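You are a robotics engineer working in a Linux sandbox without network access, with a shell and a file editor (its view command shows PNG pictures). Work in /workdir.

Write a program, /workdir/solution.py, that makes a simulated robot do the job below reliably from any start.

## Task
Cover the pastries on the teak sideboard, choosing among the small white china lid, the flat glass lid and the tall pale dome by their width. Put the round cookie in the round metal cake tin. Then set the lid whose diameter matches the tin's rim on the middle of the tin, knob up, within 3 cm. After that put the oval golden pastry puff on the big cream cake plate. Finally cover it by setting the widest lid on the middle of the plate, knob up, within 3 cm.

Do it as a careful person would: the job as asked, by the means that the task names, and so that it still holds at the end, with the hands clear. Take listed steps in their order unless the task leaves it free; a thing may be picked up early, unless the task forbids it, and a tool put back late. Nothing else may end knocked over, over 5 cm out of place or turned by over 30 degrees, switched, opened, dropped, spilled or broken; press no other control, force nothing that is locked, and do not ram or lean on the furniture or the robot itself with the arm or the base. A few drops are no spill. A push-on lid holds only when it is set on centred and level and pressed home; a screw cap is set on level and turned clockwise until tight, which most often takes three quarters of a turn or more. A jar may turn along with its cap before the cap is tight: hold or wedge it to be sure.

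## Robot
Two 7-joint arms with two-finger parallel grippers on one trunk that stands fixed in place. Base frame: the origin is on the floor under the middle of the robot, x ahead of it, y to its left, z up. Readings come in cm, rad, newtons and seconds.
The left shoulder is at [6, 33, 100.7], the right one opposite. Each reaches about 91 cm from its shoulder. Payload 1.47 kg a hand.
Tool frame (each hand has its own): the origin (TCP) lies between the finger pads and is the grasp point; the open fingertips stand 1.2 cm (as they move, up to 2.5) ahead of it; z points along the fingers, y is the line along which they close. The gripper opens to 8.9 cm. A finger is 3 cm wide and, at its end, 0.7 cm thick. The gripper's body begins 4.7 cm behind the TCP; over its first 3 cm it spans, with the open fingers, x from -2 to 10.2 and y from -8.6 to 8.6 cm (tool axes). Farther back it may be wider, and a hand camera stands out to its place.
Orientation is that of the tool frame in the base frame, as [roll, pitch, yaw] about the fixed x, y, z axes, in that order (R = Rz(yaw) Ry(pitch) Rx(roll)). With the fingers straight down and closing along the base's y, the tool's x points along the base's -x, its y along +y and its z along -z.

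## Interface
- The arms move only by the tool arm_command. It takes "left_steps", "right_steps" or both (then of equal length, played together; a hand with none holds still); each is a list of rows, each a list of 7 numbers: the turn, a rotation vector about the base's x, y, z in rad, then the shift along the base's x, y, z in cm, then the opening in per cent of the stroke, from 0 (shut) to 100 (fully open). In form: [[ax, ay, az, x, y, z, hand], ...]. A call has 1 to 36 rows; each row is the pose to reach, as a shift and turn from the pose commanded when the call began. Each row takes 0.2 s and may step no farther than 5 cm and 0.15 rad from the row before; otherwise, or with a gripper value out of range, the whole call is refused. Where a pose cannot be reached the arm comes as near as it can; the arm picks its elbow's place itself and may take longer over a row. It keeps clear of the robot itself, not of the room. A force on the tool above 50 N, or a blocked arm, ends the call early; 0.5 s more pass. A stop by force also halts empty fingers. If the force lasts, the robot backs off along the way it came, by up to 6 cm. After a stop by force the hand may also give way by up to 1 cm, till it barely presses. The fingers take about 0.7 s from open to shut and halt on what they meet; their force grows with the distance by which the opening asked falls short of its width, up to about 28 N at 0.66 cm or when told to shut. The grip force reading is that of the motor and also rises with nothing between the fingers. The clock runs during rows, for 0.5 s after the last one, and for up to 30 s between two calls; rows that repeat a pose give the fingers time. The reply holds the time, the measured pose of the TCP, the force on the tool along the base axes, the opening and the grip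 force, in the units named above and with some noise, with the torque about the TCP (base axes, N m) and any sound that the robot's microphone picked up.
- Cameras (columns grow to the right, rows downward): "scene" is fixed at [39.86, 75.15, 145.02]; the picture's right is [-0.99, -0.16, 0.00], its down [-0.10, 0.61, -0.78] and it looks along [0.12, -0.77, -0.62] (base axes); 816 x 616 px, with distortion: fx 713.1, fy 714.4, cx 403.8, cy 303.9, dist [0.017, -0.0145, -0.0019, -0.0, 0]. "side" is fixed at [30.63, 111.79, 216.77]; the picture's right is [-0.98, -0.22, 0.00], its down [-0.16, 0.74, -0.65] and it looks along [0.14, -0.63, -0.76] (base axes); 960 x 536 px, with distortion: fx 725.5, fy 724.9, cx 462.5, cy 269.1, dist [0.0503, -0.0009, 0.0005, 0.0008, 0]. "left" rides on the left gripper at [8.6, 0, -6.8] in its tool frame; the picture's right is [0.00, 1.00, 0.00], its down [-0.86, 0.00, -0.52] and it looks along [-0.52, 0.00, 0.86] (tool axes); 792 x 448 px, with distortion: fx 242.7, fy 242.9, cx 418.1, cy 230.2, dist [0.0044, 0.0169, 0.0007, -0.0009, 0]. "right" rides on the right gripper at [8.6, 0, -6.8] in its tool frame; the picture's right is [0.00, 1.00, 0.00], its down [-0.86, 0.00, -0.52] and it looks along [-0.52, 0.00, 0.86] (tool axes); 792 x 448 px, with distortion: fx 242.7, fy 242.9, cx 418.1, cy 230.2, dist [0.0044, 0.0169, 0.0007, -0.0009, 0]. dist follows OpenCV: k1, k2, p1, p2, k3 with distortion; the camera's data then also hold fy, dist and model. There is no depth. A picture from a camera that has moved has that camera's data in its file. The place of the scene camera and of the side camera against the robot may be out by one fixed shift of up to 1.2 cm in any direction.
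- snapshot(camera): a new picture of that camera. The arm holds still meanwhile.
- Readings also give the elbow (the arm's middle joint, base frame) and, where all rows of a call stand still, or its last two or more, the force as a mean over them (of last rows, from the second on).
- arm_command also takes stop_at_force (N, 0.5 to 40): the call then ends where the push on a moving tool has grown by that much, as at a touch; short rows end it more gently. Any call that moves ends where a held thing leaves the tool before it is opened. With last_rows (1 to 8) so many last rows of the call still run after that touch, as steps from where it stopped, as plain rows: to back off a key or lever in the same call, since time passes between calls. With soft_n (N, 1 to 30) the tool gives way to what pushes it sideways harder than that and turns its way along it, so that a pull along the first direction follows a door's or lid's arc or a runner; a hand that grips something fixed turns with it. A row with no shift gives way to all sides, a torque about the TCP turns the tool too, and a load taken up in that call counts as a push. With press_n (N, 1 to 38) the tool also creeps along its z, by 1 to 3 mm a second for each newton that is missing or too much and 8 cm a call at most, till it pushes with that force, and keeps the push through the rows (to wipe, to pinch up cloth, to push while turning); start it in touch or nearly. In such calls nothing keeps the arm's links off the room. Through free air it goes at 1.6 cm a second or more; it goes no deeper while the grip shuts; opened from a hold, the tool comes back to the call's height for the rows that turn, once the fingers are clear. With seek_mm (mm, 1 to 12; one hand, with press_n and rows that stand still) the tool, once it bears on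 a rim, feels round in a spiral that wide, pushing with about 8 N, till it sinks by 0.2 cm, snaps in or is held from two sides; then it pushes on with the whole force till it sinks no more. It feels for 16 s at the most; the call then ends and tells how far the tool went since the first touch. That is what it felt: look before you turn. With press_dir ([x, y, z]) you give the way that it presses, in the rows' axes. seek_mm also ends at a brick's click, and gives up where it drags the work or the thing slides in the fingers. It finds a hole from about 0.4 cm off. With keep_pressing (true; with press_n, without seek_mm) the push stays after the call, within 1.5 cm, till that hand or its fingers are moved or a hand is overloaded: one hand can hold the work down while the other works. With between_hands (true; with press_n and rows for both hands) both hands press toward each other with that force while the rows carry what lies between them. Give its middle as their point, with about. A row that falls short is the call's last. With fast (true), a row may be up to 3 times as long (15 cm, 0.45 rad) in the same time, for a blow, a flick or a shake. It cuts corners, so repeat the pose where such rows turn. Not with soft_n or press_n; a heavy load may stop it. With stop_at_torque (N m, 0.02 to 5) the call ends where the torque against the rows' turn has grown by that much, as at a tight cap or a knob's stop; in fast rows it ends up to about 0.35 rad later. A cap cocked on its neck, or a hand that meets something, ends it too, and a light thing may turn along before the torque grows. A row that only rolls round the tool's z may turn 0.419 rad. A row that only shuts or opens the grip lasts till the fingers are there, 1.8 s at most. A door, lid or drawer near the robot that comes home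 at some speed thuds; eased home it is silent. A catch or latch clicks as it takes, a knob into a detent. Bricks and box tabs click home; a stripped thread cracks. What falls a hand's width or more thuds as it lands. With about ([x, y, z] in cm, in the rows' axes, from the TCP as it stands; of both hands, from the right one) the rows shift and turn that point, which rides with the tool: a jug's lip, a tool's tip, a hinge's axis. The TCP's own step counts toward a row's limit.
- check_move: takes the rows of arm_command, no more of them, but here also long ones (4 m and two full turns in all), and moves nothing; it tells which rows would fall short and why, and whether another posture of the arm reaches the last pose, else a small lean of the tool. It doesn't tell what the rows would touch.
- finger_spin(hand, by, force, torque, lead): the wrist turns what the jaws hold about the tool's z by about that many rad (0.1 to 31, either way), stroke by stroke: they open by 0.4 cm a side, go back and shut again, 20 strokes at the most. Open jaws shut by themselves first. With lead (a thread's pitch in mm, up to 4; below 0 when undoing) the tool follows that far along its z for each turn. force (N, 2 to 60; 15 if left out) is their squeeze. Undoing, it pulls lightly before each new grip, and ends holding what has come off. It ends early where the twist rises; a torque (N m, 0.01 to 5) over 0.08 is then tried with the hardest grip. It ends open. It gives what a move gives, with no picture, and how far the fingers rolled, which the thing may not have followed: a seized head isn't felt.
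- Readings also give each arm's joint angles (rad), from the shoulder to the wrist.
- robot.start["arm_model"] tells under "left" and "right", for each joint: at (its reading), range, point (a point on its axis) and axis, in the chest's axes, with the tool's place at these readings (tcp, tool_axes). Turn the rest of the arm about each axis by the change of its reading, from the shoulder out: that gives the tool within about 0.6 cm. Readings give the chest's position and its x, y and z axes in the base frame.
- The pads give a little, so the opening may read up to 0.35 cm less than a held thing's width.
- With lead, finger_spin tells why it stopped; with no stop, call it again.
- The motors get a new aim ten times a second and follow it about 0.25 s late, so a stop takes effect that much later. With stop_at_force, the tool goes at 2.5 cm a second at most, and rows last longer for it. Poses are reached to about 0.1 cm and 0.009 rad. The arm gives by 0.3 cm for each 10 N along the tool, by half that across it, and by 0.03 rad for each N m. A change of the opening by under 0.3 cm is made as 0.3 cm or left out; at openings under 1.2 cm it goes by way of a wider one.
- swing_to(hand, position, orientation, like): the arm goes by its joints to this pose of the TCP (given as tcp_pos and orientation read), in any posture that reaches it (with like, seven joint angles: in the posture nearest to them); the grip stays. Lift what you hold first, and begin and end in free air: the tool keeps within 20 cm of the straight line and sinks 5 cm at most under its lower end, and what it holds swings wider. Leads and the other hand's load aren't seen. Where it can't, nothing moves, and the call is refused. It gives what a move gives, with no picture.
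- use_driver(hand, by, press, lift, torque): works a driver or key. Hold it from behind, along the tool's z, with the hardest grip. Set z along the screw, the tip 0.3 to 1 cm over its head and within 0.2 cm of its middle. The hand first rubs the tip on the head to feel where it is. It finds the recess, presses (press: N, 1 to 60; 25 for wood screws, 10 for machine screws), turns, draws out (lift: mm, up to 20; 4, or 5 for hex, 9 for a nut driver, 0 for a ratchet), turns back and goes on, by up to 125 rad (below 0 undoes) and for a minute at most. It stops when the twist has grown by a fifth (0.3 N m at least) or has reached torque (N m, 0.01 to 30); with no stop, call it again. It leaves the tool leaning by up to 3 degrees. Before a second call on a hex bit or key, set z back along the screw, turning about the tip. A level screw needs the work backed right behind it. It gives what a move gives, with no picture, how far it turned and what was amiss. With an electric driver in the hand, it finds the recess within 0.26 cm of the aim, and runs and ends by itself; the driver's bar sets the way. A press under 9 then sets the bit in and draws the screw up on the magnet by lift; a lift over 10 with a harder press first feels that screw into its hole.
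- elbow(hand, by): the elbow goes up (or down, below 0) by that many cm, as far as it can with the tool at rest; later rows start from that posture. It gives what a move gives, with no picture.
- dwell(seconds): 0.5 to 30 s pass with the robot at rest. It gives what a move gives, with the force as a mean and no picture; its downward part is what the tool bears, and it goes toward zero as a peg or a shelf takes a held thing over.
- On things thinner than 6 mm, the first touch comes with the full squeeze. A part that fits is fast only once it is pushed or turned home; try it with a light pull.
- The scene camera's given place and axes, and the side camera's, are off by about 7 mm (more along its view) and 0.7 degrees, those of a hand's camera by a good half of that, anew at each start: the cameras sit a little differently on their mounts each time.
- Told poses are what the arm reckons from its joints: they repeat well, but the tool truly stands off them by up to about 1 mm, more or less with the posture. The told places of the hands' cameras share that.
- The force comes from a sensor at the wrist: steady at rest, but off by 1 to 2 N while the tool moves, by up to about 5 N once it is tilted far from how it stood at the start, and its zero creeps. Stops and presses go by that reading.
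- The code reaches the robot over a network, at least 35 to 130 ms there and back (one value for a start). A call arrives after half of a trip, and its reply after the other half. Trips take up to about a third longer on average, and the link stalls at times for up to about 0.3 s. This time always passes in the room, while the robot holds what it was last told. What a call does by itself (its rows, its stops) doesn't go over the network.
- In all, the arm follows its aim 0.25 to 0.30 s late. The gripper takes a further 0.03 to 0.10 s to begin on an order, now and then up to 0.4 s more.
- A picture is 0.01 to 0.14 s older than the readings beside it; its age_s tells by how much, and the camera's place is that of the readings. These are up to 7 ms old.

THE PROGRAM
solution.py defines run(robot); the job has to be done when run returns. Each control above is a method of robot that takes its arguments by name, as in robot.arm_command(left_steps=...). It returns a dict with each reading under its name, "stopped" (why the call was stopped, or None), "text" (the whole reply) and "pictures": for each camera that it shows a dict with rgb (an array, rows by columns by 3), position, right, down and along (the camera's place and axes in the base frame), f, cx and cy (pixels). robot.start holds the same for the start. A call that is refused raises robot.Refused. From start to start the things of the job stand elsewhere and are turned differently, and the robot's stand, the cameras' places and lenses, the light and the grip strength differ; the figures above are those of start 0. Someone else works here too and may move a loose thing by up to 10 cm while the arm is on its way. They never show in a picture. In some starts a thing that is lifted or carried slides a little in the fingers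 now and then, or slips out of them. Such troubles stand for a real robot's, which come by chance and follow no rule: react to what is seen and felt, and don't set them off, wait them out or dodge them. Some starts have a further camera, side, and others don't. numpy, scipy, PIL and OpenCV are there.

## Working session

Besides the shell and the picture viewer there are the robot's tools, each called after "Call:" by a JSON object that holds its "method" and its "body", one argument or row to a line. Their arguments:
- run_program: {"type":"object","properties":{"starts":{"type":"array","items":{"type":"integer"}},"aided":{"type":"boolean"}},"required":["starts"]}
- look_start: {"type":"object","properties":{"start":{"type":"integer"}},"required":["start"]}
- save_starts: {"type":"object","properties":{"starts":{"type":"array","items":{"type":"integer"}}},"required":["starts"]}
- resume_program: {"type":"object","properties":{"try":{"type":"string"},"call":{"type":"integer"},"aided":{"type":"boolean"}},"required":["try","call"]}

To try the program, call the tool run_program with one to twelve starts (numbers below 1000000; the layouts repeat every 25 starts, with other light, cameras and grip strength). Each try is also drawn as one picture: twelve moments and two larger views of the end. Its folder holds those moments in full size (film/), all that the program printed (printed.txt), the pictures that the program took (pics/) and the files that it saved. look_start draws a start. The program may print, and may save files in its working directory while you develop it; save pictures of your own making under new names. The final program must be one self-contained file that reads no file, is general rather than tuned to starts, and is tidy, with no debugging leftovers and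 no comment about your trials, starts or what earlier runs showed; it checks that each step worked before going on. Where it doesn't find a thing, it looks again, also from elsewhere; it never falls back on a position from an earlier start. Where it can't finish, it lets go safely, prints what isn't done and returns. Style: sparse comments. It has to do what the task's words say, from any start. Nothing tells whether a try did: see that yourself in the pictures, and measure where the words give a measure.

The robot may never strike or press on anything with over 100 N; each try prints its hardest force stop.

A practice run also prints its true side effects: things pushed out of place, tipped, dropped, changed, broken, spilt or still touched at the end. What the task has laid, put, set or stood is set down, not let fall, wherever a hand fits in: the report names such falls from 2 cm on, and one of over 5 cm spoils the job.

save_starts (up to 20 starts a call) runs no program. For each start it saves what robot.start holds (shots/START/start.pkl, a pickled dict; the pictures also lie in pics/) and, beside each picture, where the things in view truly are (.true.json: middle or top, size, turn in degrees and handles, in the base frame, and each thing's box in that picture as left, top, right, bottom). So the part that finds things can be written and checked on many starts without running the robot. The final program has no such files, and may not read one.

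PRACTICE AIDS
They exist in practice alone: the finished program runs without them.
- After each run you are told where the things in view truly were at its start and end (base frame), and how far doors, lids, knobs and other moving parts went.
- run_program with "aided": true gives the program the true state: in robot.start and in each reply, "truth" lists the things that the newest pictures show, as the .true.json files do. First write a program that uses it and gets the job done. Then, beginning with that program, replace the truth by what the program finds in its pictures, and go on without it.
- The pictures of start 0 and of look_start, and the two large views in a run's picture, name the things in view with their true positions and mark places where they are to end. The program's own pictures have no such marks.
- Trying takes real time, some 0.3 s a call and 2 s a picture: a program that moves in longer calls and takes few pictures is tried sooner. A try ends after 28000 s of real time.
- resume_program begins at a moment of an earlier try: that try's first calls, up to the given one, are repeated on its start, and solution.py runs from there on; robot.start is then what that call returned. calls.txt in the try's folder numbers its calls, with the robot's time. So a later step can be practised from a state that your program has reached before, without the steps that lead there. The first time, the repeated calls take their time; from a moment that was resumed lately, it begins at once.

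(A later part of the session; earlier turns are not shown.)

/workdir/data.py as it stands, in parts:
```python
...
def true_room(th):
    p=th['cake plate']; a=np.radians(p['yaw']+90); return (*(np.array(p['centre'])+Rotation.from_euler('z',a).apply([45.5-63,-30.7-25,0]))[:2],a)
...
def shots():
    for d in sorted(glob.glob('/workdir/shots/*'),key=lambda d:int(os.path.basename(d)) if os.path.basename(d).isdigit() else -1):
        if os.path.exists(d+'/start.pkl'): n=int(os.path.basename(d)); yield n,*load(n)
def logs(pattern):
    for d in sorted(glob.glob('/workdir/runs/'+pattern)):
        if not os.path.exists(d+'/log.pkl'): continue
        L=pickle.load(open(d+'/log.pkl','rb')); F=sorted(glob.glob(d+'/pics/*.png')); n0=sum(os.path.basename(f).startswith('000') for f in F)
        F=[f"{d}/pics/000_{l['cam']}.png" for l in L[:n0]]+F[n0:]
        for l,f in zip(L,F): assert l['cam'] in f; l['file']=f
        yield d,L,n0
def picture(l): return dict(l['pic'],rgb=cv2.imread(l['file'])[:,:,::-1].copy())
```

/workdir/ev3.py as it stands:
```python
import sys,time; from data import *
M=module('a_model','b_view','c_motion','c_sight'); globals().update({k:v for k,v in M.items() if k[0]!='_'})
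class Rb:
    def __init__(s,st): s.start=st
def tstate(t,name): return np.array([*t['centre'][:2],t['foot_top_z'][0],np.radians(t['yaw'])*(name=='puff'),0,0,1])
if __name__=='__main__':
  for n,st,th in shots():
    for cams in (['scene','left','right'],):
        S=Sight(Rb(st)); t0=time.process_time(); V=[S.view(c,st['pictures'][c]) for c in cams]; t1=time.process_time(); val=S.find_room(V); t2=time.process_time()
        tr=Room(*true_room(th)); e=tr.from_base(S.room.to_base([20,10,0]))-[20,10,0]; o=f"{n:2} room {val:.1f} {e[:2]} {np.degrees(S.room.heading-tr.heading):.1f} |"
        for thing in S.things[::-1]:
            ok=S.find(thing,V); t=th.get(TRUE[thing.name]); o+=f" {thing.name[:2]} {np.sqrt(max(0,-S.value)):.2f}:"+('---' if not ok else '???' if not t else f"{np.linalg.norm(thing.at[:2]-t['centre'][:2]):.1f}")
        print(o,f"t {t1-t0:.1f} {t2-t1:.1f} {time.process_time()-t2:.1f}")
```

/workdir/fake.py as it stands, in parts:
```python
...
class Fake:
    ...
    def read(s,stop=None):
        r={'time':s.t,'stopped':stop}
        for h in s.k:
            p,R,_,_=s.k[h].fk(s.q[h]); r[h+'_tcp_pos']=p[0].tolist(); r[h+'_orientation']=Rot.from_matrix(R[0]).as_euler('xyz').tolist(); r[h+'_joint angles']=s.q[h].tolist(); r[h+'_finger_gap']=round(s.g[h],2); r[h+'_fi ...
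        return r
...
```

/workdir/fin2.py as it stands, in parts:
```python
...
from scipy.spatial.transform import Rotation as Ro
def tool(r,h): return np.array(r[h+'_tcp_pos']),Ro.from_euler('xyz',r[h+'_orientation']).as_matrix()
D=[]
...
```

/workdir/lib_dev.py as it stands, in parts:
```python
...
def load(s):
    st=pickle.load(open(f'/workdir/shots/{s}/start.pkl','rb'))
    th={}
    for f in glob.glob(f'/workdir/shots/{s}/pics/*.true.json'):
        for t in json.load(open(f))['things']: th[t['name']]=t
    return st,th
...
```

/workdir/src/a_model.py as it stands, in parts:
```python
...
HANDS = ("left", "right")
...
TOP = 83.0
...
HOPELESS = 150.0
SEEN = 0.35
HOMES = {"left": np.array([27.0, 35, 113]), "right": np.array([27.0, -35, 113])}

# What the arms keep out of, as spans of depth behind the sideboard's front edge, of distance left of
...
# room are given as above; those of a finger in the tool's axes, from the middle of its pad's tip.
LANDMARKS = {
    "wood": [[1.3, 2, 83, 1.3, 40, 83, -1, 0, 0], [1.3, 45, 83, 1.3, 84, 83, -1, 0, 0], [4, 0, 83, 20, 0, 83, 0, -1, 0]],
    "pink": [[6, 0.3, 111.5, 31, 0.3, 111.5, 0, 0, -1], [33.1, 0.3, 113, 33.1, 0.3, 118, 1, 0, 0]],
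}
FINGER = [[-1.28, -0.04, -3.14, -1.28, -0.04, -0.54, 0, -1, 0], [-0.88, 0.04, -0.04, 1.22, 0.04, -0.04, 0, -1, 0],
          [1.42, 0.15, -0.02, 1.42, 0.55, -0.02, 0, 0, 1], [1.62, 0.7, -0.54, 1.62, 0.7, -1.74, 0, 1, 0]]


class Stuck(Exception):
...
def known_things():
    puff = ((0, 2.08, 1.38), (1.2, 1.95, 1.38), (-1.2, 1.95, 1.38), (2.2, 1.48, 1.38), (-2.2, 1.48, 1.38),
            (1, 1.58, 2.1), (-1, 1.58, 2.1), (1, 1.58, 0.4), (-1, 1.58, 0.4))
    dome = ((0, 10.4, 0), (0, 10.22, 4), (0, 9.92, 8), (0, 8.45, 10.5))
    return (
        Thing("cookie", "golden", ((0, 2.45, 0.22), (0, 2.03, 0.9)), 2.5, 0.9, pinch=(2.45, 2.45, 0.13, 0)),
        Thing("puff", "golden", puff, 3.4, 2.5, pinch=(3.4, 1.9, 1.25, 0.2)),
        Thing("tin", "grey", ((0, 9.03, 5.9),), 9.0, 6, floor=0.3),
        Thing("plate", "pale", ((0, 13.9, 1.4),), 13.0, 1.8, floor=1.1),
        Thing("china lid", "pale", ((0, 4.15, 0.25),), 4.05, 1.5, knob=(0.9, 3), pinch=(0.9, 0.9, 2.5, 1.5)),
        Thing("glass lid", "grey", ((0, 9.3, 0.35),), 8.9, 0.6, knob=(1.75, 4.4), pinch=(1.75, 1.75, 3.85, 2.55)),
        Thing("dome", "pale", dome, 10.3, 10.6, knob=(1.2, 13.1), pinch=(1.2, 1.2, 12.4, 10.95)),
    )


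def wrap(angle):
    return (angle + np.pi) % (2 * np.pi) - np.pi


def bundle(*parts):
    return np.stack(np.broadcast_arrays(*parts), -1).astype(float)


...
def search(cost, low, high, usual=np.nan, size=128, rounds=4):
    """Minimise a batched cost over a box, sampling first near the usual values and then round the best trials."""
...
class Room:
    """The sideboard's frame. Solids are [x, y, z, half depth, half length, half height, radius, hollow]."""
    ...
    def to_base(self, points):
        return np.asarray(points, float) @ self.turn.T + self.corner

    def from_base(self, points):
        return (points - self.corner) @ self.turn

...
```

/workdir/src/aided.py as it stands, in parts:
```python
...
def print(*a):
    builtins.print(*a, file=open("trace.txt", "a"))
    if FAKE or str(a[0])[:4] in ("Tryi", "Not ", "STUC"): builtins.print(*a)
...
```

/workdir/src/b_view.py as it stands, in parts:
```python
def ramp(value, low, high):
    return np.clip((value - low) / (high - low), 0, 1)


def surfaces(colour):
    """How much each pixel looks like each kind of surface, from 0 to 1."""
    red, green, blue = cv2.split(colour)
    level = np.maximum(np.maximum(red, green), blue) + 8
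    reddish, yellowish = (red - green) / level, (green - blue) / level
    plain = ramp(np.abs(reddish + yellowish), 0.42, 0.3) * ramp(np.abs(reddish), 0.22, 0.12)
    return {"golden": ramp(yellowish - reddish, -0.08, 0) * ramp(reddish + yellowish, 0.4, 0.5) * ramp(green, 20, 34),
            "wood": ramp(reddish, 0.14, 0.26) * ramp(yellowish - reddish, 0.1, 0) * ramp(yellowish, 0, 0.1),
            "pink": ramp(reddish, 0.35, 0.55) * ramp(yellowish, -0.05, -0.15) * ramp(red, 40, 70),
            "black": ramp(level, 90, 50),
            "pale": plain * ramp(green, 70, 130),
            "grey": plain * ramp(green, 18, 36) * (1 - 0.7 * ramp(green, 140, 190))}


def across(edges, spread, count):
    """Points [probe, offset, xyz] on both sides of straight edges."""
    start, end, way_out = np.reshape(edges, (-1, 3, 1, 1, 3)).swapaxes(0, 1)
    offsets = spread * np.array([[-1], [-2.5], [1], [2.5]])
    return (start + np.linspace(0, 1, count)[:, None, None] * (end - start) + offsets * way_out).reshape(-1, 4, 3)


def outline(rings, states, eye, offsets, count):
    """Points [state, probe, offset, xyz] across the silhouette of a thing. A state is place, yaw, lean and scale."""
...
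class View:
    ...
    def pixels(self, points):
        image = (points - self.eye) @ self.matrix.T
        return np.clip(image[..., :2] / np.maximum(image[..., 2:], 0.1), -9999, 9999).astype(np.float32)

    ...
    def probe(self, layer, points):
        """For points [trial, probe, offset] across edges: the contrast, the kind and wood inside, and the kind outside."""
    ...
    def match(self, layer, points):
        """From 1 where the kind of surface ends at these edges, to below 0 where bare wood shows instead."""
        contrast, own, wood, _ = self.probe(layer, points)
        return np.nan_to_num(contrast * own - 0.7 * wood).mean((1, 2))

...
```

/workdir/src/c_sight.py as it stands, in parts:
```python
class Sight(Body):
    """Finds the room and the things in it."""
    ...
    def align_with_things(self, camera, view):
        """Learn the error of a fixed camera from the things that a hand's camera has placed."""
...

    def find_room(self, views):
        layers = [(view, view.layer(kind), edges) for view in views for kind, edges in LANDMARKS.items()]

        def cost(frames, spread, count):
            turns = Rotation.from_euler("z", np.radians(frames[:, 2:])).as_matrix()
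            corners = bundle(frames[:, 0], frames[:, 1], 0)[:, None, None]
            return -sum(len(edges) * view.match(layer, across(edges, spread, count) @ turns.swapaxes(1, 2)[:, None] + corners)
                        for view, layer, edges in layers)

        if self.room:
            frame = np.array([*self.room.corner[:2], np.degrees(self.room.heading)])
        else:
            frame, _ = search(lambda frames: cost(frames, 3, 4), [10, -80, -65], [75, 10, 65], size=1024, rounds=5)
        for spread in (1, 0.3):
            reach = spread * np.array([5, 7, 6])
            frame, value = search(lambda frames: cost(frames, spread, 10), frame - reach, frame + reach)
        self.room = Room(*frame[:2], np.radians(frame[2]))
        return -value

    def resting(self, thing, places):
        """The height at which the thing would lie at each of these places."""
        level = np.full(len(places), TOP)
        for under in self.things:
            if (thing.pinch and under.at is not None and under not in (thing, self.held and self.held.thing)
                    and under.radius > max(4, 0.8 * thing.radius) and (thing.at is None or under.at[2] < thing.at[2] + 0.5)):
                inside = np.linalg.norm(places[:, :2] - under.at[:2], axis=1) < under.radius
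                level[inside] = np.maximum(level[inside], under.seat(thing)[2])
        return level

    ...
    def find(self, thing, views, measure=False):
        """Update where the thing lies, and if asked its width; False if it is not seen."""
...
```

View /workdir/m.png

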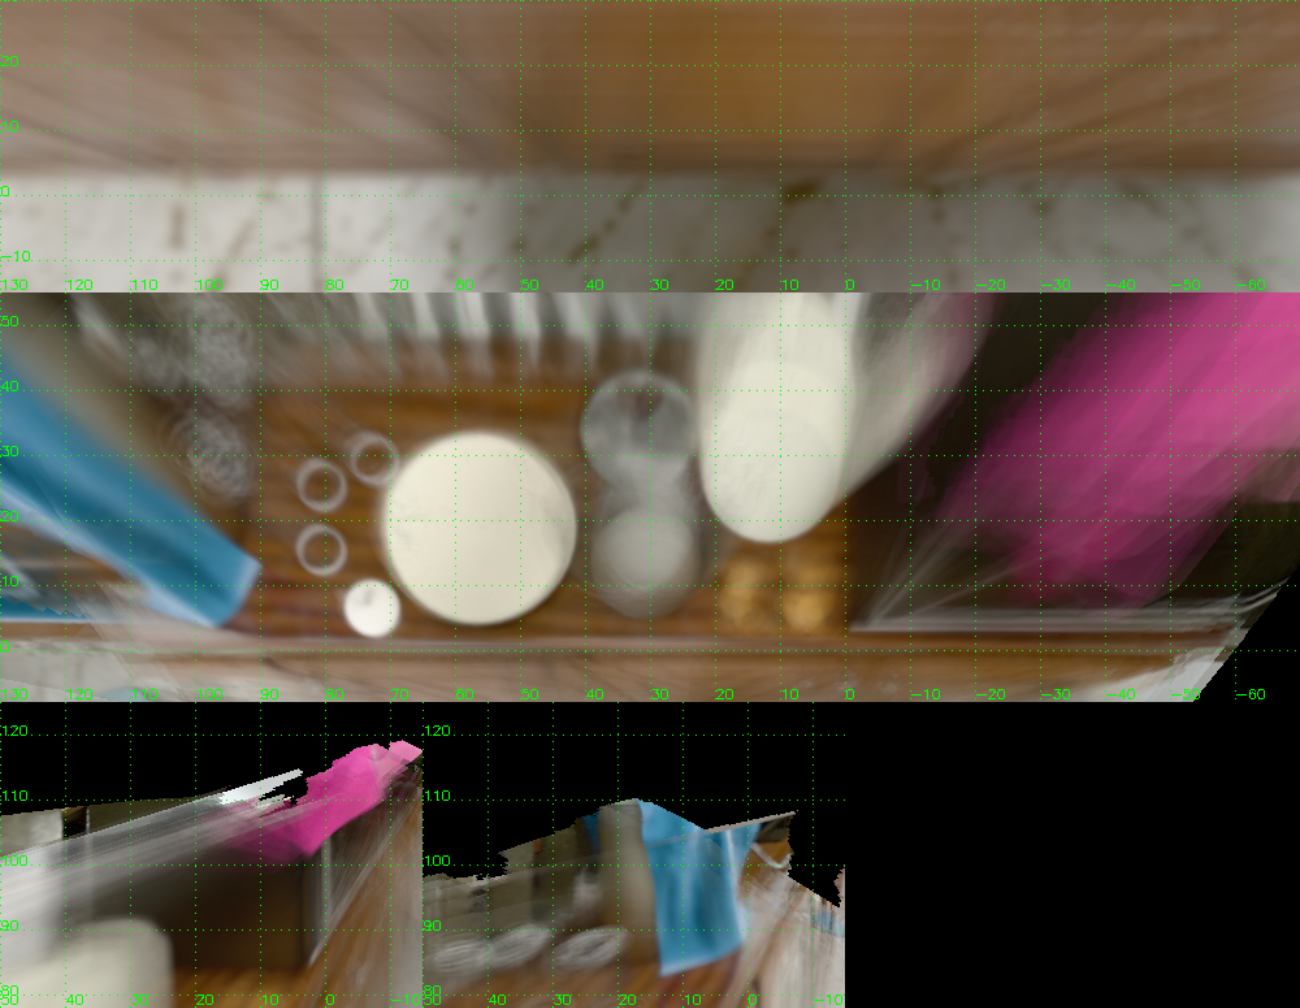

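```bash
cd /workdir; python - <<'E'
s=open('src/a_model.py').read()
a=s.index('LANDMARKS = {'); b=s.index('FINGER =')
s=s[:a]+'''LANDMARKS = {
    "wood": [[1.3, 2, 83, 1.3, 40, 83, -1, 0, 0], [1.3, 45, 83, 1.3, 84, 83, -1, 0, 0],     # front edge
             [3.3, -60, 0, 3.3, 120, 0, -3, 0, 0], [4, -0.5, 83, 20, -0.5, 83, 0, -1, 0]],  # foot, foot of the oven
    "black": [[36.3, 0, 97, 36.3, 0, 110, 1, 0, 0]],                                        # back of the oven
    "pink": [[6, 0.3, 111.5, 31, 0.3, 111.5, 0, 0, -1]],                                    # towel
    "blue": [[12.5, 90.4, 83.2, 4.8, 96, 83.2, -0.6, -0.8, 0], [13.7, 90, 85, 14.7, 90, 103, 1, 0, 0]],  # cover
}
'''+s[b:]
s=s.replace("SEEN = 0.35\n","SEEN = 0.35\nMIDDLE = np.array([19, 35, TOP])\n")
open('src/a_model.py','w').write(s)
s=open('src/b_view.py').read()
s=s.replace('''            "black":''','''            "blue": ramp(reddish + yellowish, -0.25, -0.4) * ramp(reddish, -0.05, -0.15) * ramp(blue, 30, 50),
            "black":''')
open('src/b_view.py','w').write(s)
s=open('src/c_sight.py').read()
a=s.index('    def find_room'); b=s.index('    def resting')
s=s[:a]+'''    def find_room(self, views):
        """Match the furniture's edges; a trial gives the sideboard's middle, and its heading in degrees."""
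        layers = [(view, view.layer(kind), edges) for view in views for kind, edges in LANDMARKS.items()]

        def cost(trials, spread, count):
            turns = Rotation.from_euler("z", -trials[:, 2:], degrees=True).as_matrix()[:, None]
            middles = bundle(trials[:, 0], trials[:, 1], TOP)[:, None, None]
            return -sum(len(edges) * view.match(layer, (across(edges, spread, count) - MIDDLE) @ turns + middles)
                        for view, layer, edges in layers)

        if self.room:
            best = np.array([*self.room.to_base(MIDDLE)[:2], np.degrees(self.room.heading)])
        else:
            best, _ = search(lambda trials: cost(trials, 3, 4), [35, -55, -65], [90, 55, 65], size=2048, rounds=3)
        for spread in (1, 0.3):
            reach = spread * np.array([6, 9, 7])
            best, value = search(lambda trials: cost(trials, spread, 10), best - reach, best + reach)
        heading = np.radians(best[2])
        self.room = Room(*best[:2] - Rotation.from_euler("z", heading).apply(MIDDLE)[:2], heading)
        return -value

'''+s[b:]
open('src/c_sight.py','w').write(s)
E
cat > lm2.py <<'E'
from ev3 import *
D=[]
for n,st,th in shots():
    S=Sight(Rb(st)); room=Room(*true_room(th))
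    for c in ('left','right','scene'):
        v=S.view(c,st['pictures'][c])
        if c=='scene':
            for t in S.things:
                if TRUE[t.name] in th: s=tstate(th[TRUE[t.name]],t.name); t.at,t.yaw=s[:3],s[3]
            S.align_with_things(c,v)
        D.append((c,room,v,{k:v.layer(k).astype(np.float16) for k in LANDMARKS})); v.kinds=v.shades=None
st0=load(0)[0]
for d,L,n0 in logs('00[789]*'):
    if len(L)<=n0: continue
    S=Sight(Rb(st0)); l=L[n0]; S.reading=l['reading']; v=S.view(l['cam'],picture(l)); D.append(('survey',Room(*true_room(l['truth'])),v,{k:v.layer(k).astype(np.float16) for k in LANDMARKS})); v.kinds=v.shades=None
for k,E in LANDMARKS.items():
    for e in E:
        e=np.array(e,float); A=np.arange(-1.5,1.51,.25); Q=np.array([np.r_[e[:3]+a*e[6:],e[3:6]+b*e[6:],e[6:]] for a in A for b in A]); P=np.array([across(q,.3,10) for q in Q]); R={}
        for c,room,v,lay in D: R.setdefault('hand' if c in HANDS else c,[]).append(v.match(lay[k].astype(np.float32),room.to_base(P)))
        print(k,e,*[f"\n     {c}: now {np.mean(r,0)[len(Q)//2]:.2f} best {np.mean(r,0).max():.2f} {Q[np.mean(r,0).argmax(),:6]}" for c,r in R.items() if np.mean(r,0).max()>.05])
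E
python lm2.py; python ev3.py | cut -c1-120
```

```text
wood [ 1.3  2.  83.   1.3 40.  83.  -1.   0.   0. ] 
     hand: now 0.35 best 0.42 [ 0.8  2.  83.   2.3 40.  83. ] 
     scene: now 0.66 best 0.67 [ 1.55  2.   83.    1.3  40.   83.  ] 
     survey: now 0.36 best 0.46 [ 1.55  2.   83.    1.55 40.   83.  ]
wood [ 1.3 45.  83.   1.3 84.  83.  -1.   0.   0. ] 
     hand: now 0.31 best 0.41 [ 1.55 45.   83.    2.05 84.   83.  ] 
     scene: now 0.52 best 0.52 [ 1.3 45.  83.   1.3 84.  83. ] 
     survey: now 0.25 best 0.39 [ 2.05 45.   83.    1.55 84.   83.  ]
wood [  3.3 -60.    0.    3.3 120.    0.   -3.    0.    0. ] 
     hand: now 0.31 best 0.33 [  4.05 -60.     0.     3.3  120.     0.  ] 
     scene: now 0.07 best 0.09 [  6.3 -60.    0.    6.3 120.    0. ] 
     survey: now 0.04 best 0.06 [  7.8 -60.    0.    7.8 120.    0. ]
wood [ 4.  -0.5 83.  20.  -0.5 83.   0.  -1.   0. ] 
     hand: now 0.30 best 0.31 [ 4.  -0.5 83.  20.   0.  83. ] 
     scene: now 0.32 best 0.32 [ 4.   -0.25 83.   20.   -0.75 83.  ] 
     survey: now 0.27 best 0.28 [ 4.   -0.75 83.   20.   -0.75 83.  ]
black [ 36.3   0.   97.   36.3   0.  110.    1.    0.    0. ] 
     scene: now 0.38 best 0.66 [ 37.55   0.    97.    37.3    0.   110.  ]
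pink [  6.    0.3 111.5  31.    0.3 111.5   0.    0.   -1. ] 
     scene: now 0.11 best 0.58 [  6.     0.3  112.75  31.     0.3  112.25]
blue [12.5 90.4 83.2  4.8 96.  83.2 -0.6 -0.8  0. ] 
     hand: now 0.19 best 0.28 [12.35 90.2  83.2   4.05 95.   83.2 ] 
     survey: now 0.34 best 0.48 [12.35 90.2  83.2   4.2  95.2  83.2 ]
blue [ 13.7  90.   85.   14.7  90.  103.    1.    0.    0. ] 
     hand: now 0.31 best 0.33 [ 13.45  90.    85.    15.2   90.   103.  ]
 0 room 6.8 [0.45 0.4 ] 0.5 | do 0.77:0.4 gl 0.92:0.6 ch 1.30:??? pl 1.29:0.5 ti 0.66:0.4 pu 1.30:0.1 co 1.35:0.2 t 0.2 
 1 room 6.3 [ 1.62 -0.48] 1.3 | do 0.95:0.0 gl 0.58:0.3 ch 0.91:0.2 pl 1.14:0.2 ti 0.89:0.2 pu 1.35:0.2 co 1.38:0.2 t 0.
 2 room 6.2 [1.28 0.46] 0.8 | do 0.89:0.3 gl 0.76:0.3 ch 1.28:??? pl 1.13:0.9 ti 0.59:1.1 pu 1.36:0.3 co 1.34:0.2 t 0.2 
 3 room 5.8 [ 1.5  -0.97] 1.5 | do 0.91:1.4 gl 0.54:1.4 ch 0.98:0.4 pl 1.01:1.3 ti 0.50:0.6 pu 1.07:0.6 co 1.14:0.2 t 0.
 4 room 5.4 [-1.12 -1.07] -0.2 | do 0.78:0.5 gl 0.50:2.3 ch 1.00:0.5 pl 0.96:0.4 ti 0.83:0.2 pu 1.16:0.6 co 1.20:0.3 t 0
 5 room 6.1 [-1.93 -1.55] -0.3 | do 0.89:1.7 gl 0.85:1.4 ch 1.04:??? pl 1.15:1.0 ti 0.83:1.7 pu 1.29:0.4 co 1.34:0.3 t 0
 6 room 7.3 [ 0.37 -0.58] 0.4 | do 0.87:0.9 gl 0.87:0.8 ch 1.27:??? pl 1.14:0.7 ti 0.82:0.6 pu 1.31:0.2 co 1.32:0.4 t 0.
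 7 room 6.6 [0.8  0.62] 0.1 | do 0.99:1.0 gl 0.52:0.8 ch 0.95:0.4 pl 1.13:1.0 ti 0.61:0.5 pu 1.17:0.3 co 1.32:0.2 t 0.2 
 8 room 6.9 [ 0.42 -0.49] 0.4 | do 0.84:0.6 gl 0.70:1.4 ch 1.39:0.8 pl 1.15:0.7 ti 0.71:1.9 pu 1.19:0.2 co 1.29:0.4 t 0.
 9 room 6.6 [1.73 0.21] 1.6 | do 0.72:0.4 gl 0.50:1.3 ch 1.04:0.3 pl 1.05:0.1 ti 0.58:0.2 pu 1.23:0.3 co 1.27:0.2 t 0.2 
10 room 6.4 [0.53 0.32] 0.1 | do 0.79:0.5 gl 0.61:0.3 ch 1.11:0.2 pl 1.08:0.2 ti 0.68:0.2 pu 0.88:1.3 co 0.94:0.1 t 0.2 
11 room 6.8 [-0.44 -1.35] 0.2 | do 1.01:0.3 gl 0.56:0.5 ch 0.97:??? pl 1.06:0.8 ti 0.71:0.7 pu 1.20:0.4 co 1.02:0.2 t 0.
12 room 5.7 [-1.75 -0.31] 0.1 | do 1.03:0.6 gl 1.04:1.1 ch 1.39:0.7 pl 1.35:0.9 ti 0.75:1.0 pu 1.22:0.2 co 1.39:0.5 t 0.
13 room 5.5 [-0.47  0.29] 0.7 | do 0.73:0.2 gl 0.69:0.4 ch 1.10:0.3 pl 1.01:0.3 ti 0.69:0.5 pu 1.23:0.3 co 1.32:0.1 t 0.
14 room 6.3 [-0.35 -0.42] -0.2 | do 1.09:0.2 gl 0.79:0.3 ch 1.05:0.2 pl 1.18:0.2 ti 0.80:0.3 pu 1.37:0.4 co 1.33:0.2 t 0
15 room 6.7 [ 0.55 -0.65] 0.9 | do 0.87:0.6 gl 0.90:0.7 ch 1.46:0.5 pl 1.33:0.4 ti 0.66:0.6 pu 1.18:0.4 co 1.29:0.4 t 0.
16 room 7.4 [ 1.76 -0.54] 1.8 | do 0.87:0.3 gl 0.84:0.8 ch 1.11:??? pl 1.15:0.7 ti 0.78:1.0 pu 1.25:0.2 co 1.25:0.2 t 0.
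17 room 5.2 [-1.12 -3.4 ] 1.1 | do 0.94:3.5 gl 0.57:0.2 ch 1.08:0.3 pl 0.95:0.2 ti 0.72:3.3 pu 1.27:0.2 co 1.36:0.1 t 0.
18 room 6.3 [ 0.95 -0.06] 0.7 | do 0.88:0.2 gl 0.69:0.4 ch 1.22:0.2 pl 1.12:0.6 ti 0.62:1.7 pu 1.22:0.3 co 1.25:0.1 t 0.
19 room 6.7 [-0.05 -1.92] -0.6 | do 0.78:1.6 gl 0.51:0.7 ch 1.21:0.3 pl 0.90:0.6 ti 0.48:1.2 pu 1.20:0.7 co 1.15:0.4 t 0
20 room 6.3 [0.19 0.2 ] 0.1 | do 1.02:0.7 gl 0.75:0.9 ch 0.97:0.4 pl 1.23:0.7 ti 0.86:0.7 pu 1.33:0.2 co 1.32:0.3 t 0.2 
21 room 4.8 [-0.18 -1.29] 0.2 | do 0.89:0.5 gl 0.63:0.2 ch 1.00:0.3 pl 1.13:0.2 ti 0.85:0.2 pu 1.22:0.4 co 1.34:0.2 t 0.
22 room 6.6 [ 0.83 -0.06] 0.5 | do 0.84:0.4 gl 0.62:0.7 ch 1.07:??? pl 1.02:0.2 ti 0.69:0.6 pu 1.24:0.2 co 1.30:0.4 t 0.
23 room 6.3 [0.24 0.43] 0.1 | do 0.95:0.2 gl 0.75:0.3 ch 1.29:??? pl 1.23:0.3 ti 0.84:0.4 pu 1.44:0.3 co 1.43:0.1 t 0.2 
24 room 7.0 [-0.43 -0.51] 0.1 | do 0.78:0.2 gl 0.37:2.1 ch 1.32:0.3 pl 1.08:0.3 ti 0.69:0.1 pu 1.32:0.2 co 1.30:0.0 t 0.
25 room 5.4 [ 0.82 -0.28] 0.8 | do 0.90:0.9 gl 0.82:0.4 ch 1.13:0.1 pl 1.26:0.2 ti 0.65:0.3 pu 1.34:0.1 co 1.31:0.0 t 0.
35 room 5.9 [0.48 1.48] 0.3 | do 1.08:0.1 gl 0.95:0.3 ch 1.44:??? pl 1.34:0.5 ti 0.84:0.2 pu 1.34:0.5 co 1.52:0.4 t 0.2 
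44 room 5.7 [-0.46  0.44] -0.7 | do 0.89:0.5 gl 0.74:0.8 ch 1.20:0.5 pl 1.01:0.6 ti 0.43:0.4 pu 1.32:0.7 co 1.38:0.5 t 0
50 room 6.2 [0.89 0.26] 0.7 | do 0.92:1.0 gl 0.74:1.1 ch 1.10:1.0 pl 1.12:1.1 ti 0.64:0.3 pu 1.36:0.3 co 1.36:0.1 t 0.2 
60 room 5.8 [1.73 0.01] 1.8 | do 0.78:0.2 gl 0.61:0.2 ch 1.26:??? pl 1.06:0.8 ti 0.57:0.1 pu 0.89:1.9 co 1.19:0.1 t 0.2 
```

```bash
cd /workdir; python - <<'E'
s=open('src/a_model.py').read()
a=s.index('LANDMARKS = {'); b=s.index('FINGER =')
s=s[:a]+'''LANDMARKS = {
    "wood": [[1.5, 2, 83, 1.5, 40, 83, -1, 0, 0], [1.5, 45, 83, 1.5, 84, 83, -1, 0, 0],     # front edge
             [3.7, -60, 0, 3.3, 120, 0, -3, 0, 0], [4, -0.5, 83, 20, -0.5, 83, 0, -1, 0]],  # foot, foot of the oven
    "black": [[37.5, 0, 97, 37.3, 0, 110, 1, 0, 0]],                                        # back of the oven
    "pink": [[6, 0.3, 112.7, 31, 0.3, 112.3, 0, 0, -1]],                                    # towel
    "blue": [[12.4, 90.2, 83.2, 4.1, 95.1, 83.2, -0.6, -0.8, 0], [13.5, 90, 85, 15.2, 90, 103, 1, 0, 0]],  # cover
}
'''+s[b:]
open('src/a_model.py','w').write(s)
E
cat > replay.py <<'E'
from ev3 import *; import types
st0=load(0)[0]
def groups(L,n0):
    g=[]
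    for i,l in enumerate(L[n0:],n0):
        if g and (l['reading']['time']!=L[g[0]]['reading']['time'] or l['cam'] in [L[k]['cam'] for k in g]): yield g; g=[]
        g.append(i)
    if g: yield g
def run(d,L,n0,out):
    S=Sight(Rb(dict(st0,pictures={l['cam']:0 for l in L[:n0]}))); S.reading=L[0]['reading']; S.cameras=['scene']+(['side'] if SIDE and 'side' in S.cameras else [])
    V={l['cam']:S.view(l['cam'],picture(l)) for l in L[:n0] if l['cam'] in S.cameras+list(HANDS)}; S.find_room(V.values())
    for t in S.things[::-1]: S.find(t,list(V.values()))
    G=list(groups(L,n0)); l=L[n0]; S.reading=l['reading']; S.hand=l['cam']; ov=S.view(S.hand,picture(l)); o=d[-11:]+' survey'
    def err(t,tr): return np.linalg.norm(t.at[:2]-tr['centre'][:2]),t.at[2]-tr['foot_top_z'][0]
    for t in S.things[::-1]:
        ok=S.find(t,[ov],True); tr=l['truth'].get(TRUE[t.name]); o+=f" {t.name[:2]} {np.sqrt(max(0,-S.value)):.2f}:"+(f"{err(t,tr)[0]:.1f}/w{t.width:.1f}" if ok and tr else '--')
    for c in S.cameras: S.align_with_things(c,V[c])
    S.find_room([ov,*V.values()]); tr=Room(*true_room(l['truth'])); print(o,'room',(tr.from_base(S.room.to_base([20,10,0]))-[20,10,0])[:2].round(1),np.degrees(S.room.heading-tr.heading).round(1))
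    by={t.name:t for t in S.things}; was=None; tcp={h:S.reading[h+'_tcp_pos'] for h in HANDS}
    for g in G[1:]:
        l=L[g[-1]]; S.reading=l['reading']; S.hand=max(HANDS,key=lambda h:np.linalg.norm(np.subtract(l['reading'][h+'_tcp_pos'],HOMES[h]))); truth=l['truth']
        S.held=l['held'] and types.SimpleNamespace(thing=by[l['held']])
        for n in {l['held'],was}-{None}: s=tstate(truth[TRUE[n]],n); by[n].at=s[:3]+np.r_[np.random.normal(0,.4,2),0]*(n!=l['held'])
        was=l['held']; views=[S.view(L[k]['cam'],picture(L[k])) for k in g if L[k]['cam'] in S.cameras+[S.hand]]
        if not views: continue
        for n in l['things']:
            t=by[n]; tr=truth.get(TRUE[n]); 
            if not tr or t.at is None: continue
            if len(l['things'])==7 and n in('cookie','puff'): continue
            e0=err(t,tr); old=t.at; t0=time.process_time(); ok=S.find(t,views); e=err(t,tr); covered=n=='tin' and np.linalg.norm(by['glass lid'].at-t.at)<8 or n=='plate' and np.linalg.norm(by['dome'].at-t.at)<6
            kind='held' if l['held'] else 'near' if len(views)==1 else 'after'
            out.append((d[-11:],g[0],n,kind+'+'*covered,ok,np.sqrt(max(0,-S.value)),e0[0],*e,tr.get('tilt',0),time.process_time()-t0,np.degrees(wrap(2*(t.yaw-np.radians(tr['yaw'])))/2)*(n=='puff')))
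            if e[0]>1.2 and (t.floor or tr.get('tilt',0)<5): t.at=tstate(tr,n)[:3]
SIDE='-s' in sys.argv
if __name__=='__main__':
    out=[]
    for d,L,n0 in logs(sys.argv[1]): run(d,L,n0,out)
    for key in sorted({r[2:4] for r in out}):
        A=np.array([r[4:] for r in out if r[2:4]==key and r[9]<5],float)
        if not len(A): continue
        ok=A[:,0]>0; print(f"{key[0]:10}{key[1]:7} n{len(A):3} seen {ok.sum():3}",*(('score',np.percentile(A[ok,1],[0,10,50]),'err',np.percentile(A[ok,3],[50,90,100]),'yaw',np.abs(A[ok,7]).max().round()) if ok.any() else ()),'t',A[:,6].max().round(1))
    for r in out:
        if r[7]>.8 and r[9]<5 or abs(r[8])>.6 and r[9]<5: print(r[:5],np.array(r[5:10]))
E
(python replay.py '007_*' > r1.txt &  python replay.py '009_*' > r2.txt; wait); cat r1.txt r2.txt
```

```text
007_start27 survey do 0.69:0.0/w20.5 gl 0.66:0.3/w19.0 ch 1.00:0.3/w8.2 pl 1.00:0.3/w27.8 ti 0.48:0.1/w18.0 pu 0.93:0.2/w4.3 co 0.95:0.2/w4.8 room [-0.1  0. ] -0.3
009_start29 survey do 0.77:0.3/w20.7 gl 0.78:0.2/w18.9 ch 0.99:0.2/w8.5 pl 0.98:0.1/w28.0 ti 0.65:0.1/w18.2 pu 0.84:0.5/w4.0 co 0.95:0.2/w4.9 room [-0.2 -0.1] 0.1Traceback (most recent call last):
  File "/workdir/replay.py", line 37, in <module>
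    for d,L,n0 in logs(sys.argv[1]): run(d,L,n0,out)
                                     ~~~^^^^^^^^^^^^
  File "/workdir/replay.py", line 32, in run
    out.append((d[-11:],g[0],n,kind+'+'*covered,ok,np.sqrt(max(0,-S.value)),e0[0],*e,tr.get('tilt',0),time.process_time()-t0,np.degrees(wrap(2*(t.yaw-np.radians(tr['yaw'])))/2)*(n=='puff')))
                                    ~~~^~~~~~~~
TypeError: can't multiply sequence by non-int of type 'numpy.bool'
Traceback (most recent call last):
  File "/workdir/replay.py", line 37, in <module>
    for d,L,n0 in logs(sys.argv[1]): run(d,L,n0,out)
                                     ~~~^^^^^^^^^^^^
  File "/workdir/replay.py", line 32, in run
    out.append((d[-11:],g[0],n,kind+'+'*covered,ok,np.sqrt(max(0,-S.value)),e0[0],*e,tr.get('tilt',0),time.process_time()-t0,np.degrees(wrap(2*(t.yaw-np.radians(tr['yaw'])))/2)*(n=='puff')))
                                    ~~~^~~~~~~~
TypeError: can't multiply sequence by non-int of type 'numpy.bool'
```

```bash
cd /workdir; sed -i "s/kind+'+'\*covered/kind+'+'*bool(covered)/" replay.py; export OMP_NUM_THREADS=1 OPENBLAS_NUM_THREADS=1; time python replay.py '00[79]_*' | cut -c1-200
```

```text
007_start27 survey do 0.69:0.0/w20.5 gl 0.66:0.3/w19.0 ch 1.00:0.3/w8.2 pl 1.00:0.3/w27.8 ti 0.48:0.1/w18.0 pu 0.93:0.2/w4.3 co 0.95:0.2/w4.8 room [-0.1  0. ] -0.3
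007_start29 survey do 0.79:0.3/w20.7 gl 0.79:0.2/w18.9 ch 0.99:0.3/w8.4 pl 0.97:0.2/w27.9 ti 0.65:0.1/w18.3 pu 0.83:0.5/w3.9 co 0.94:0.3/w4.8 room [-0.1 -0. ] 0.2
007_start35 survey do 0.63:0.0/w20.7 gl 0.71:0.3/w18.9 ch 1.00:-- pl 0.97:0.3/w27.9 ti 0.77:0.2/w18.1 pu 0.93:0.2/w4.2 co 0.94:0.2/w4.9 room [-0.1  0.4] 0.0
007_start37 survey do 0.68:0.4/w20.4 gl 0.76:0.3/w18.9 ch 1.00:0.4/w8.3 pl 0.97:0.3/w27.8 ti 0.70:0.4/w18.1 pu 0.86:0.5/w4.2 co 0.94:0.4/w4.8 room [-0.1  0.3] -0.1
007_start44 survey do 0.71:0.2/w20.6 gl 0.74:0.1/w18.6 ch 1.00:0.5/w8.4 pl 0.99:0.3/w28.0 ti 0.72:0.2/w18.1 pu 0.95:0.4/w4.3 co 0.95:0.5/w4.7 room [0.7 0.6] 0.2
007_start46 survey do 0.65:0.1/w20.6 gl 0.75:0.1/w19.0 ch 1.00:0.1/w8.2 pl 0.95:0.1/w27.6 ti 0.77:0.1/w18.1 pu 0.97:0.2/w4.3 co 0.96:0.2/w4.9 room [ 0.3 -0. ] 0.3
007_start47 survey do 0.58:0.3/w20.5 gl 0.73:0.3/w19.0 ch 1.00:0.1/w8.1 pl 1.00:0.0/w27.8 ti 0.60:0.1/w18.1 pu 0.95:0.5/w4.0 co 0.92:0.0/w4.7 room [0.1 0. ] 0.3
007_start48 survey do 0.67:0.2/w20.5 gl 0.72:0.2/w18.9 ch 1.00:0.2/w8.2 pl 1.00:0.2/w27.8 ti 0.70:0.1/w18.0 pu 0.98:0.2/w4.5 co 0.87:0.1/w4.8 room [-0.1 -0.4] -0.1
009_start29 survey do 0.77:0.3/w20.7 gl 0.78:0.2/w18.9 ch 0.99:0.2/w8.5 pl 0.98:0.1/w28.0 ti 0.65:0.1/w18.2 pu 0.84:0.5/w4.0 co 0.95:0.2/w4.9 room [-0.2 -0.1] 0.1
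009_start35 survey do 0.63:0.1/w20.6 gl 0.73:0.3/w18.8 ch 1.00:-- pl 0.96:0.2/w27.9 ti 0.80:0.1/w18.1 pu 0.93:0.2/w4.2 co 0.95:0.2/w4.9 room [-0.1  0.1] -0.0
009_start37 survey do 0.68:0.3/w20.4 gl 0.76:0.1/w19.0 ch 1.00:0.4/w8.3 pl 0.97:0.3/w27.8 ti 0.66:0.3/w18.0 pu 0.85:0.6/w4.2 co 0.94:0.4/w4.7 room [-0.1  0.1] -0.2
009_start44 survey do 0.62:0.2/w20.6 gl 0.72:0.1/w18.7 ch 1.00:0.4/w8.5 pl 0.99:0.2/w27.9 ti 0.69:0.2/w18.0 pu 0.96:0.4/w4.3 co 0.93:0.5/w4.6 room [0.2 0.3] 0.0
009_start46 survey do 0.64:0.0/w20.5 gl 0.76:0.1/w19.0 ch 1.00:0.2/w8.3 pl 0.95:0.1/w27.7 ti 0.78:0.1/w18.2 pu 0.97:0.2/w4.3 co 0.96:0.2/w4.9 room [0.9 0.2] 0.6
009_start48 survey do 0.63:0.3/w20.7 gl 0.71:0.3/w18.9 ch 1.00:0.2/w8.2 pl 1.00:0.2/w27.8 ti 0.74:0.2/w18.1 pu 0.97:0.2/w4.5 co 0.89:0.2/w5.0 room [0.1 0.1] 0.3
china lid after   n  9 seen   9 score [0.52 0.57 0.89] err [0.24 0.43 0.46] yaw 0.0 t 0.1
china lid near    n  2 seen   1 score [0.39 0.39 0.39] err [0.13 0.13 0.13] yaw 0.0 t 0.1
cookie    after   n  7 seen   6 score [0.78 0.83 0.97] err [0.13 0.2  0.23] yaw 0.0 t 0.1
cookie    near    n 72 seen  48 score [0.38 0.64 0.82] err [0.12 0.3  0.4 ] yaw 0.0 t 0.1
dome      after   n 12 seen  12 score [0.5  0.5  0.61] err [0.21 0.37 0.5 ] yaw 0.0 t 0.1
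dome      near    n 38 seen  27 score [0.36 0.42 0.6 ] err [0.21 0.35 0.5 ] yaw 0.0 t 0.1
glass lid after   n 23 seen  23 score [0.56 0.67 0.8 ] err [0.11 0.32 0.37] yaw 0.0 t 0.2
glass lid near    n 43 seen  30 score [0.57 0.64 0.74] err [0.14 0.21 0.24] yaw 0.0 t 0.1
plate     after   n 15 seen  15 score [0.84 0.96 1.05] err [0.15 0.22 0.3 ] yaw 0.0 t 0.0
plate     after+  n 10 seen  10 score [0.39 0.52 0.69] err [0.28 0.38 0.43] yaw 0.0 t 0.1
plate     held    n 22 seen  21 score [0.49 0.62 0.98] err [0.2  0.3  0.34] yaw 0.0 t 0.2
plate     near    n 15 seen   3 score [0.35 0.36 0.38] err [0.17 0.22 0.23] yaw 0.0 t 0.1
plate     near+   n  2 seen   0 t 0.1
puff      after   n  4 seen   4 score [0.69 0.69 0.77] err [0.12 0.18 0.19] yaw 2.0 t 0.2
puff      near    n 29 seen  29 score [0.41 0.67 0.87] err [0.15 0.26 0.34] yaw 9.0 t 0.1
tin       after   n 19 seen  18 score [0.42 0.46 0.5 ] err [0.38 0.53 0.53] yaw 0.0 t 0.1
tin       after+  n 11 seen   0 t 0.2
tin       held    n 26 seen  16 score [0.37 0.41 0.61] err [0.13 0.32 0.35] yaw 0.0 t 0.1
tin       near    n 14 seen   1 score [0.37 0.37 0.37] err [0.22 0.22 0.22] yaw 0.0 t 0.1
tin       near+   n 15 seen   0 t 0.1
('007_start29', 9, 'cookie', 'near', False) [    0.04 18111.74 18111.74  6083.       0.  ]
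('007_start35', 9, 'cookie', 'near', False) [    0.24 18111.   18111.    6083.       0.  ]
('007_start37', 9, 'cookie', 'near', False) [    0.07 18109.62 18109.62  6083.       0.  ]
('007_start46', 9, 'cookie', 'near', False) [    0.14 18111.62 18111.62  6083.       0.  ]
('007_start48', 9, 'cookie', 'near', False) [    0.11 18110.41 18110.41  6083.       0.  ]
('009_start48', 9, 'cookie', 'after', False) [    0.17 18110.44 18110.44  6083.       0.  ]
real	1m38.748s
user	1m37.556s
sys	0m3.562s
```

```bash
cd /workdir; python - <<'E'
s=open('replay.py').read()
s=s.replace("            e0=err(t,tr); old=t.at;","""            if FALSE and tr['centre'][2]<200 and (len(l['things'])<=2):
                import copy; ghost=copy.copy(t); ghost.at=tstate(tr,n)[:3]; ghost.floor=None; ghost.radius=0; ghost.yaw=tstate(tr,n)[3]; probe=copy.copy(t); probe.at=None; keep=S.things; S.things=[x for x in keep if x is not t]+[ghost]
                S.find(probe,views); S.things=keep
                if -S.value>.2**2: print('FALSE',d[-11:],g[0],n,len(views),l['held'],np.sqrt(-S.value).round(2),probe.at if probe.at is None else S.room.from_base(probe.at))
            e0=err(t,tr); old=t.at;""")
s=s.replace("kind='held' if l['held'] else 'near' if len(views)==1 else 'after'","kind='held' if l['held'] else ('near' if len(l['things'])>1 else 'want') if len(views)==1 and L[g[0]]['cam'] in HANDS and len(g)==1 else 'after'")
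s=s.replace("SIDE='-s' in sys.argv","SIDE='-s' in sys.argv; FALSE='-f' in sys.argv")
s=s.replace("if r[7]>.8 and r[9]<5 or abs(r[8])>.6 and r[9]<5:","if r[7]<999 and r[9]<5 and (r[7]>.8 or abs(r[8])>.6 or r[3]=='want' and r[5]<.5):")
open('replay.py','w').write(s)
E
export OMP_NUM_THREADS=1 OPENBLAS_NUM_THREADS=1; python replay.py '00[79]_*' -f | grep -v survey > r1.txt; grep -v FALSE r1.txt | grep "want"; grep FALSE r1.txt | sort -k7 -n -r | awk '{print}' | sort -t' ' -k4,4 -s | cut -c7- | head -60
```

```text
cookie    want    n 46 seen  40 score [0.41 0.64 0.82] err [0.12 0.3  0.4 ] yaw 0.0 t 0.1
dome      want    n 14 seen  14 score [0.56 0.59 0.65] err [0.19 0.31 0.32] yaw 0.0 t 0.0
glass lid want    n 21 seen  21 score [0.63 0.65 0.71] err [0.14 0.19 0.22] yaw 0.0 t 0.1
puff      want    n 18 seen  18 score [0.41 0.61 0.83] err [0.15 0.29 0.34] yaw 9.0 t 0.1
('007_start44', 8, 'cookie', 'want', True) [0.41 0.05 0.13 0.   0.  ]
('007_start47', 31, 'puff', 'want', True) [0.41 6.72 0.21 0.   0.  ]
('009_start29', 7, 'cookie', 'want', True) [0.46 5.58 0.14 0.   0.  ]
('009_start44', 8, 'cookie', 'want', False) [0.35 0.14 0.14 0.   0.  ]
009_start35 17 cookie 2 None 0.36 [20.53 77.72 83.  ]
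007_start27 19 cookie 1 None 0.28 None
009_start37 7 cookie 1 None 0.23 None
007_start35 9 cookie 1 None 0.23 None
007_start27 6 cookie 1 None 0.21 None
009_start35 95 dome 2 None 0.42 [16.63 59.18 84.1 ]
009_start35 90 dome 2 None 0.42 [16.63 59.18 84.1 ]
009_start35 85 dome 2 None 0.42 [16.63 59.18 84.1 ]
009_start35 80 dome 2 None 0.42 [16.63 59.18 84.1 ]
009_start35 75 dome 2 None 0.42 [16.63 59.18 84.1 ]
009_start35 70 dome 2 None 0.42 [16.63 59.18 84.1 ]
009_start35 65 dome 2 None 0.42 [16.63 59.18 84.1 ]
009_start35 105 dome 2 None 0.42 [16.63 59.18 84.1 ]
009_start35 100 dome 2 None 0.42 [16.63 59.18 84.1 ]
009_start29 68 dome 2 None 0.28 None
009_start44 62 dome 2 None 0.22 None
009_start35 65 plate 2 None 0.31 None
009_start35 100 plate 2 None 0.22 None
009_start29 64 plate 2 dome 0.22 None
009_start35 95 plate 2 None 0.21 None
009_start35 85 plate 2 None 0.21 None
009_start35 105 plate 2 None 0.21 None
007_start27 43 puff 1 None 0.3 None
009_start35 54 puff 2 None 0.26 None
007_start47 13 tin 2 cookie 0.52 [26.88  6.86 83.  ]
007_start47 9 tin 2 cookie 0.51 [26.88  6.86 83.  ]
009_start48 9 tin 2 None 0.46 [26.98 16.83 83.  ]
009_start46 32 tin 2 None 0.43 [28.3   5.85 83.  ]
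009_start37 17 tin 2 None 0.43 [27.25  7.25 83.  ]
009_start37 13 tin 2 cookie 0.43 [27.28  7.28 83.  ]
009_start37 9 tin 2 cookie 0.42 [27.25  7.25 83.  ]
009_start37 24 tin 2 None 0.42 [27.25  7.25 83.  ]
009_start46 9 tin 2 cookie 0.39 [28.43  5.99 83.  ]
009_start44 32 tin 2 None 0.39 [29.83  7.83 83.  ]
009_start44 17 tin 2 None 0.37 [29.84  7.83 83.  ]
009_start44 13 tin 2 cookie 0.36 [29.83  7.83 83.  ]
009_start35 39 tin 2 None 0.35 None
009_start35 24 tin 2 None 0.35 [30.12 38.35 83.  ]
007_start27 11 tin 2 cookie 0.33 None
009_start35 9 tin 2 cookie 0.31 None
009_start29 38 tin 2 None 0.29 None
009_start44 9 tin 2 cookie 0.26 None
009_start29 8 tin 2 None 0.26 None
009_start29 15 tin 2 cookie 0.26 None
007_start27 15 tin 2 cookie 0.26 None
009_start35 13 tin 2 cookie 0.21 None
009_start46 17 tin 2 None 0.2 None
009_start46 13 tin 2 cookie 0.2 None
009_start46 28 tin 2 glass lid 0.27 None
009_start46 24 tin 2 glass lid 0.4 [28.23  5.88 83.  ]
009_start44 28 tin 2 glass lid 0.39 [29.83  7.83 83.  ]
009_start44 24 tin 2 glass lid 0.42 [29.82  7.85 83.  ]
009_start35 35 tin 2 glass lid 0.23 None
009_start29 34 tin 2 glass lid 0.29 None
009_start29 30 tin 2 glass lid 0.3 None
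007_start47 25 tin 2 glass lid 0.52 [26.9   6.85 83.  ]
007_start47 21 tin 2 glass lid 0.51 [26.88  6.86 83.  ]
007_start27 27 tin 2 glass lid 0.32 None
007_start27 23 tin 2 glass lid 0.32 None
```

```bash
cd /workdir; cat > dbg.py <<'E'
from ev3 import *; from ev2 import und; from cls import cmap
st0=load(0)[0]; ims=[]
for a in sys.argv[1:]:
    pat,i,n=a.split(':'); i=int(i)
    for d,L,n0 in logs(pat):
        l=L[i]; S=Sight(Rb(st0)); S.reading=L[n0]['reading']; S.view(L[n0]['cam'],picture(L[n0])); S.reading=l['reading']; v=S.view(l['cam'],picture(l)); t=[t for t in S.things if t.name.startswith(n)][0]; s=tstate(l['truth'][TRUE[t.name]],t.name)
        im=und(l); raw=im.copy(); im=(255*(im/255)**.6).astype(np.uint8); c=np.dstack([v.kinds['wood']*150,v.kinds[t.colour]*255,v.kinds[t.colour]*255]); c=np.nan_to_num(c).astype(np.uint8); c[np.isnan(v.shades[...,0])]//=3
        P=v.pixels(outline(t.rings,s[None],v.eye,np.zeros(1),48))[0,:,0]; m=P.mean(0).astype(int); print(a,'rgb at middle',raw[m[1]-12,m[0],::-1],'beyond',raw[int(P[:,1].min())-10,m[0],::-1])
        for p in P: cv2.circle(im,(int(p[0]),int(p[1])),1,(0,255,0),-1)
        R=int(max(70,np.ptp(P,axis=0).max()*.8)); cr=lambda x:cv2.resize(cv2.getRectSubPix(x,(2*R,2*R),(float(m[0]),float(m[1]))),(300,300))
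        ims.append(np.vstack([cr(im),cr(c)]))
cv2.imwrite('m.png',np.hstack(ims))
E
python dbg.py 009_start44:8:coo 009_start29:7:coo 007_start47:31:puff 009_start44:17:tin 007_start27:4:tin
```

```text
009_start44:8:coo rgb at middle [65 39  0] beyond [11  5  2]
009_start29:7:coo rgb at middle [194 138  72] beyond [82 63 61]
007_start47:31:puff rgb at middle [68 45  4] beyond [16  4  0]
009_start44:17:tin rgb at middle [213 209 208] beyond [203 205 205]
007_start27:4:tin rgb at middle [130 121  99] beyond [107  98  81]
```

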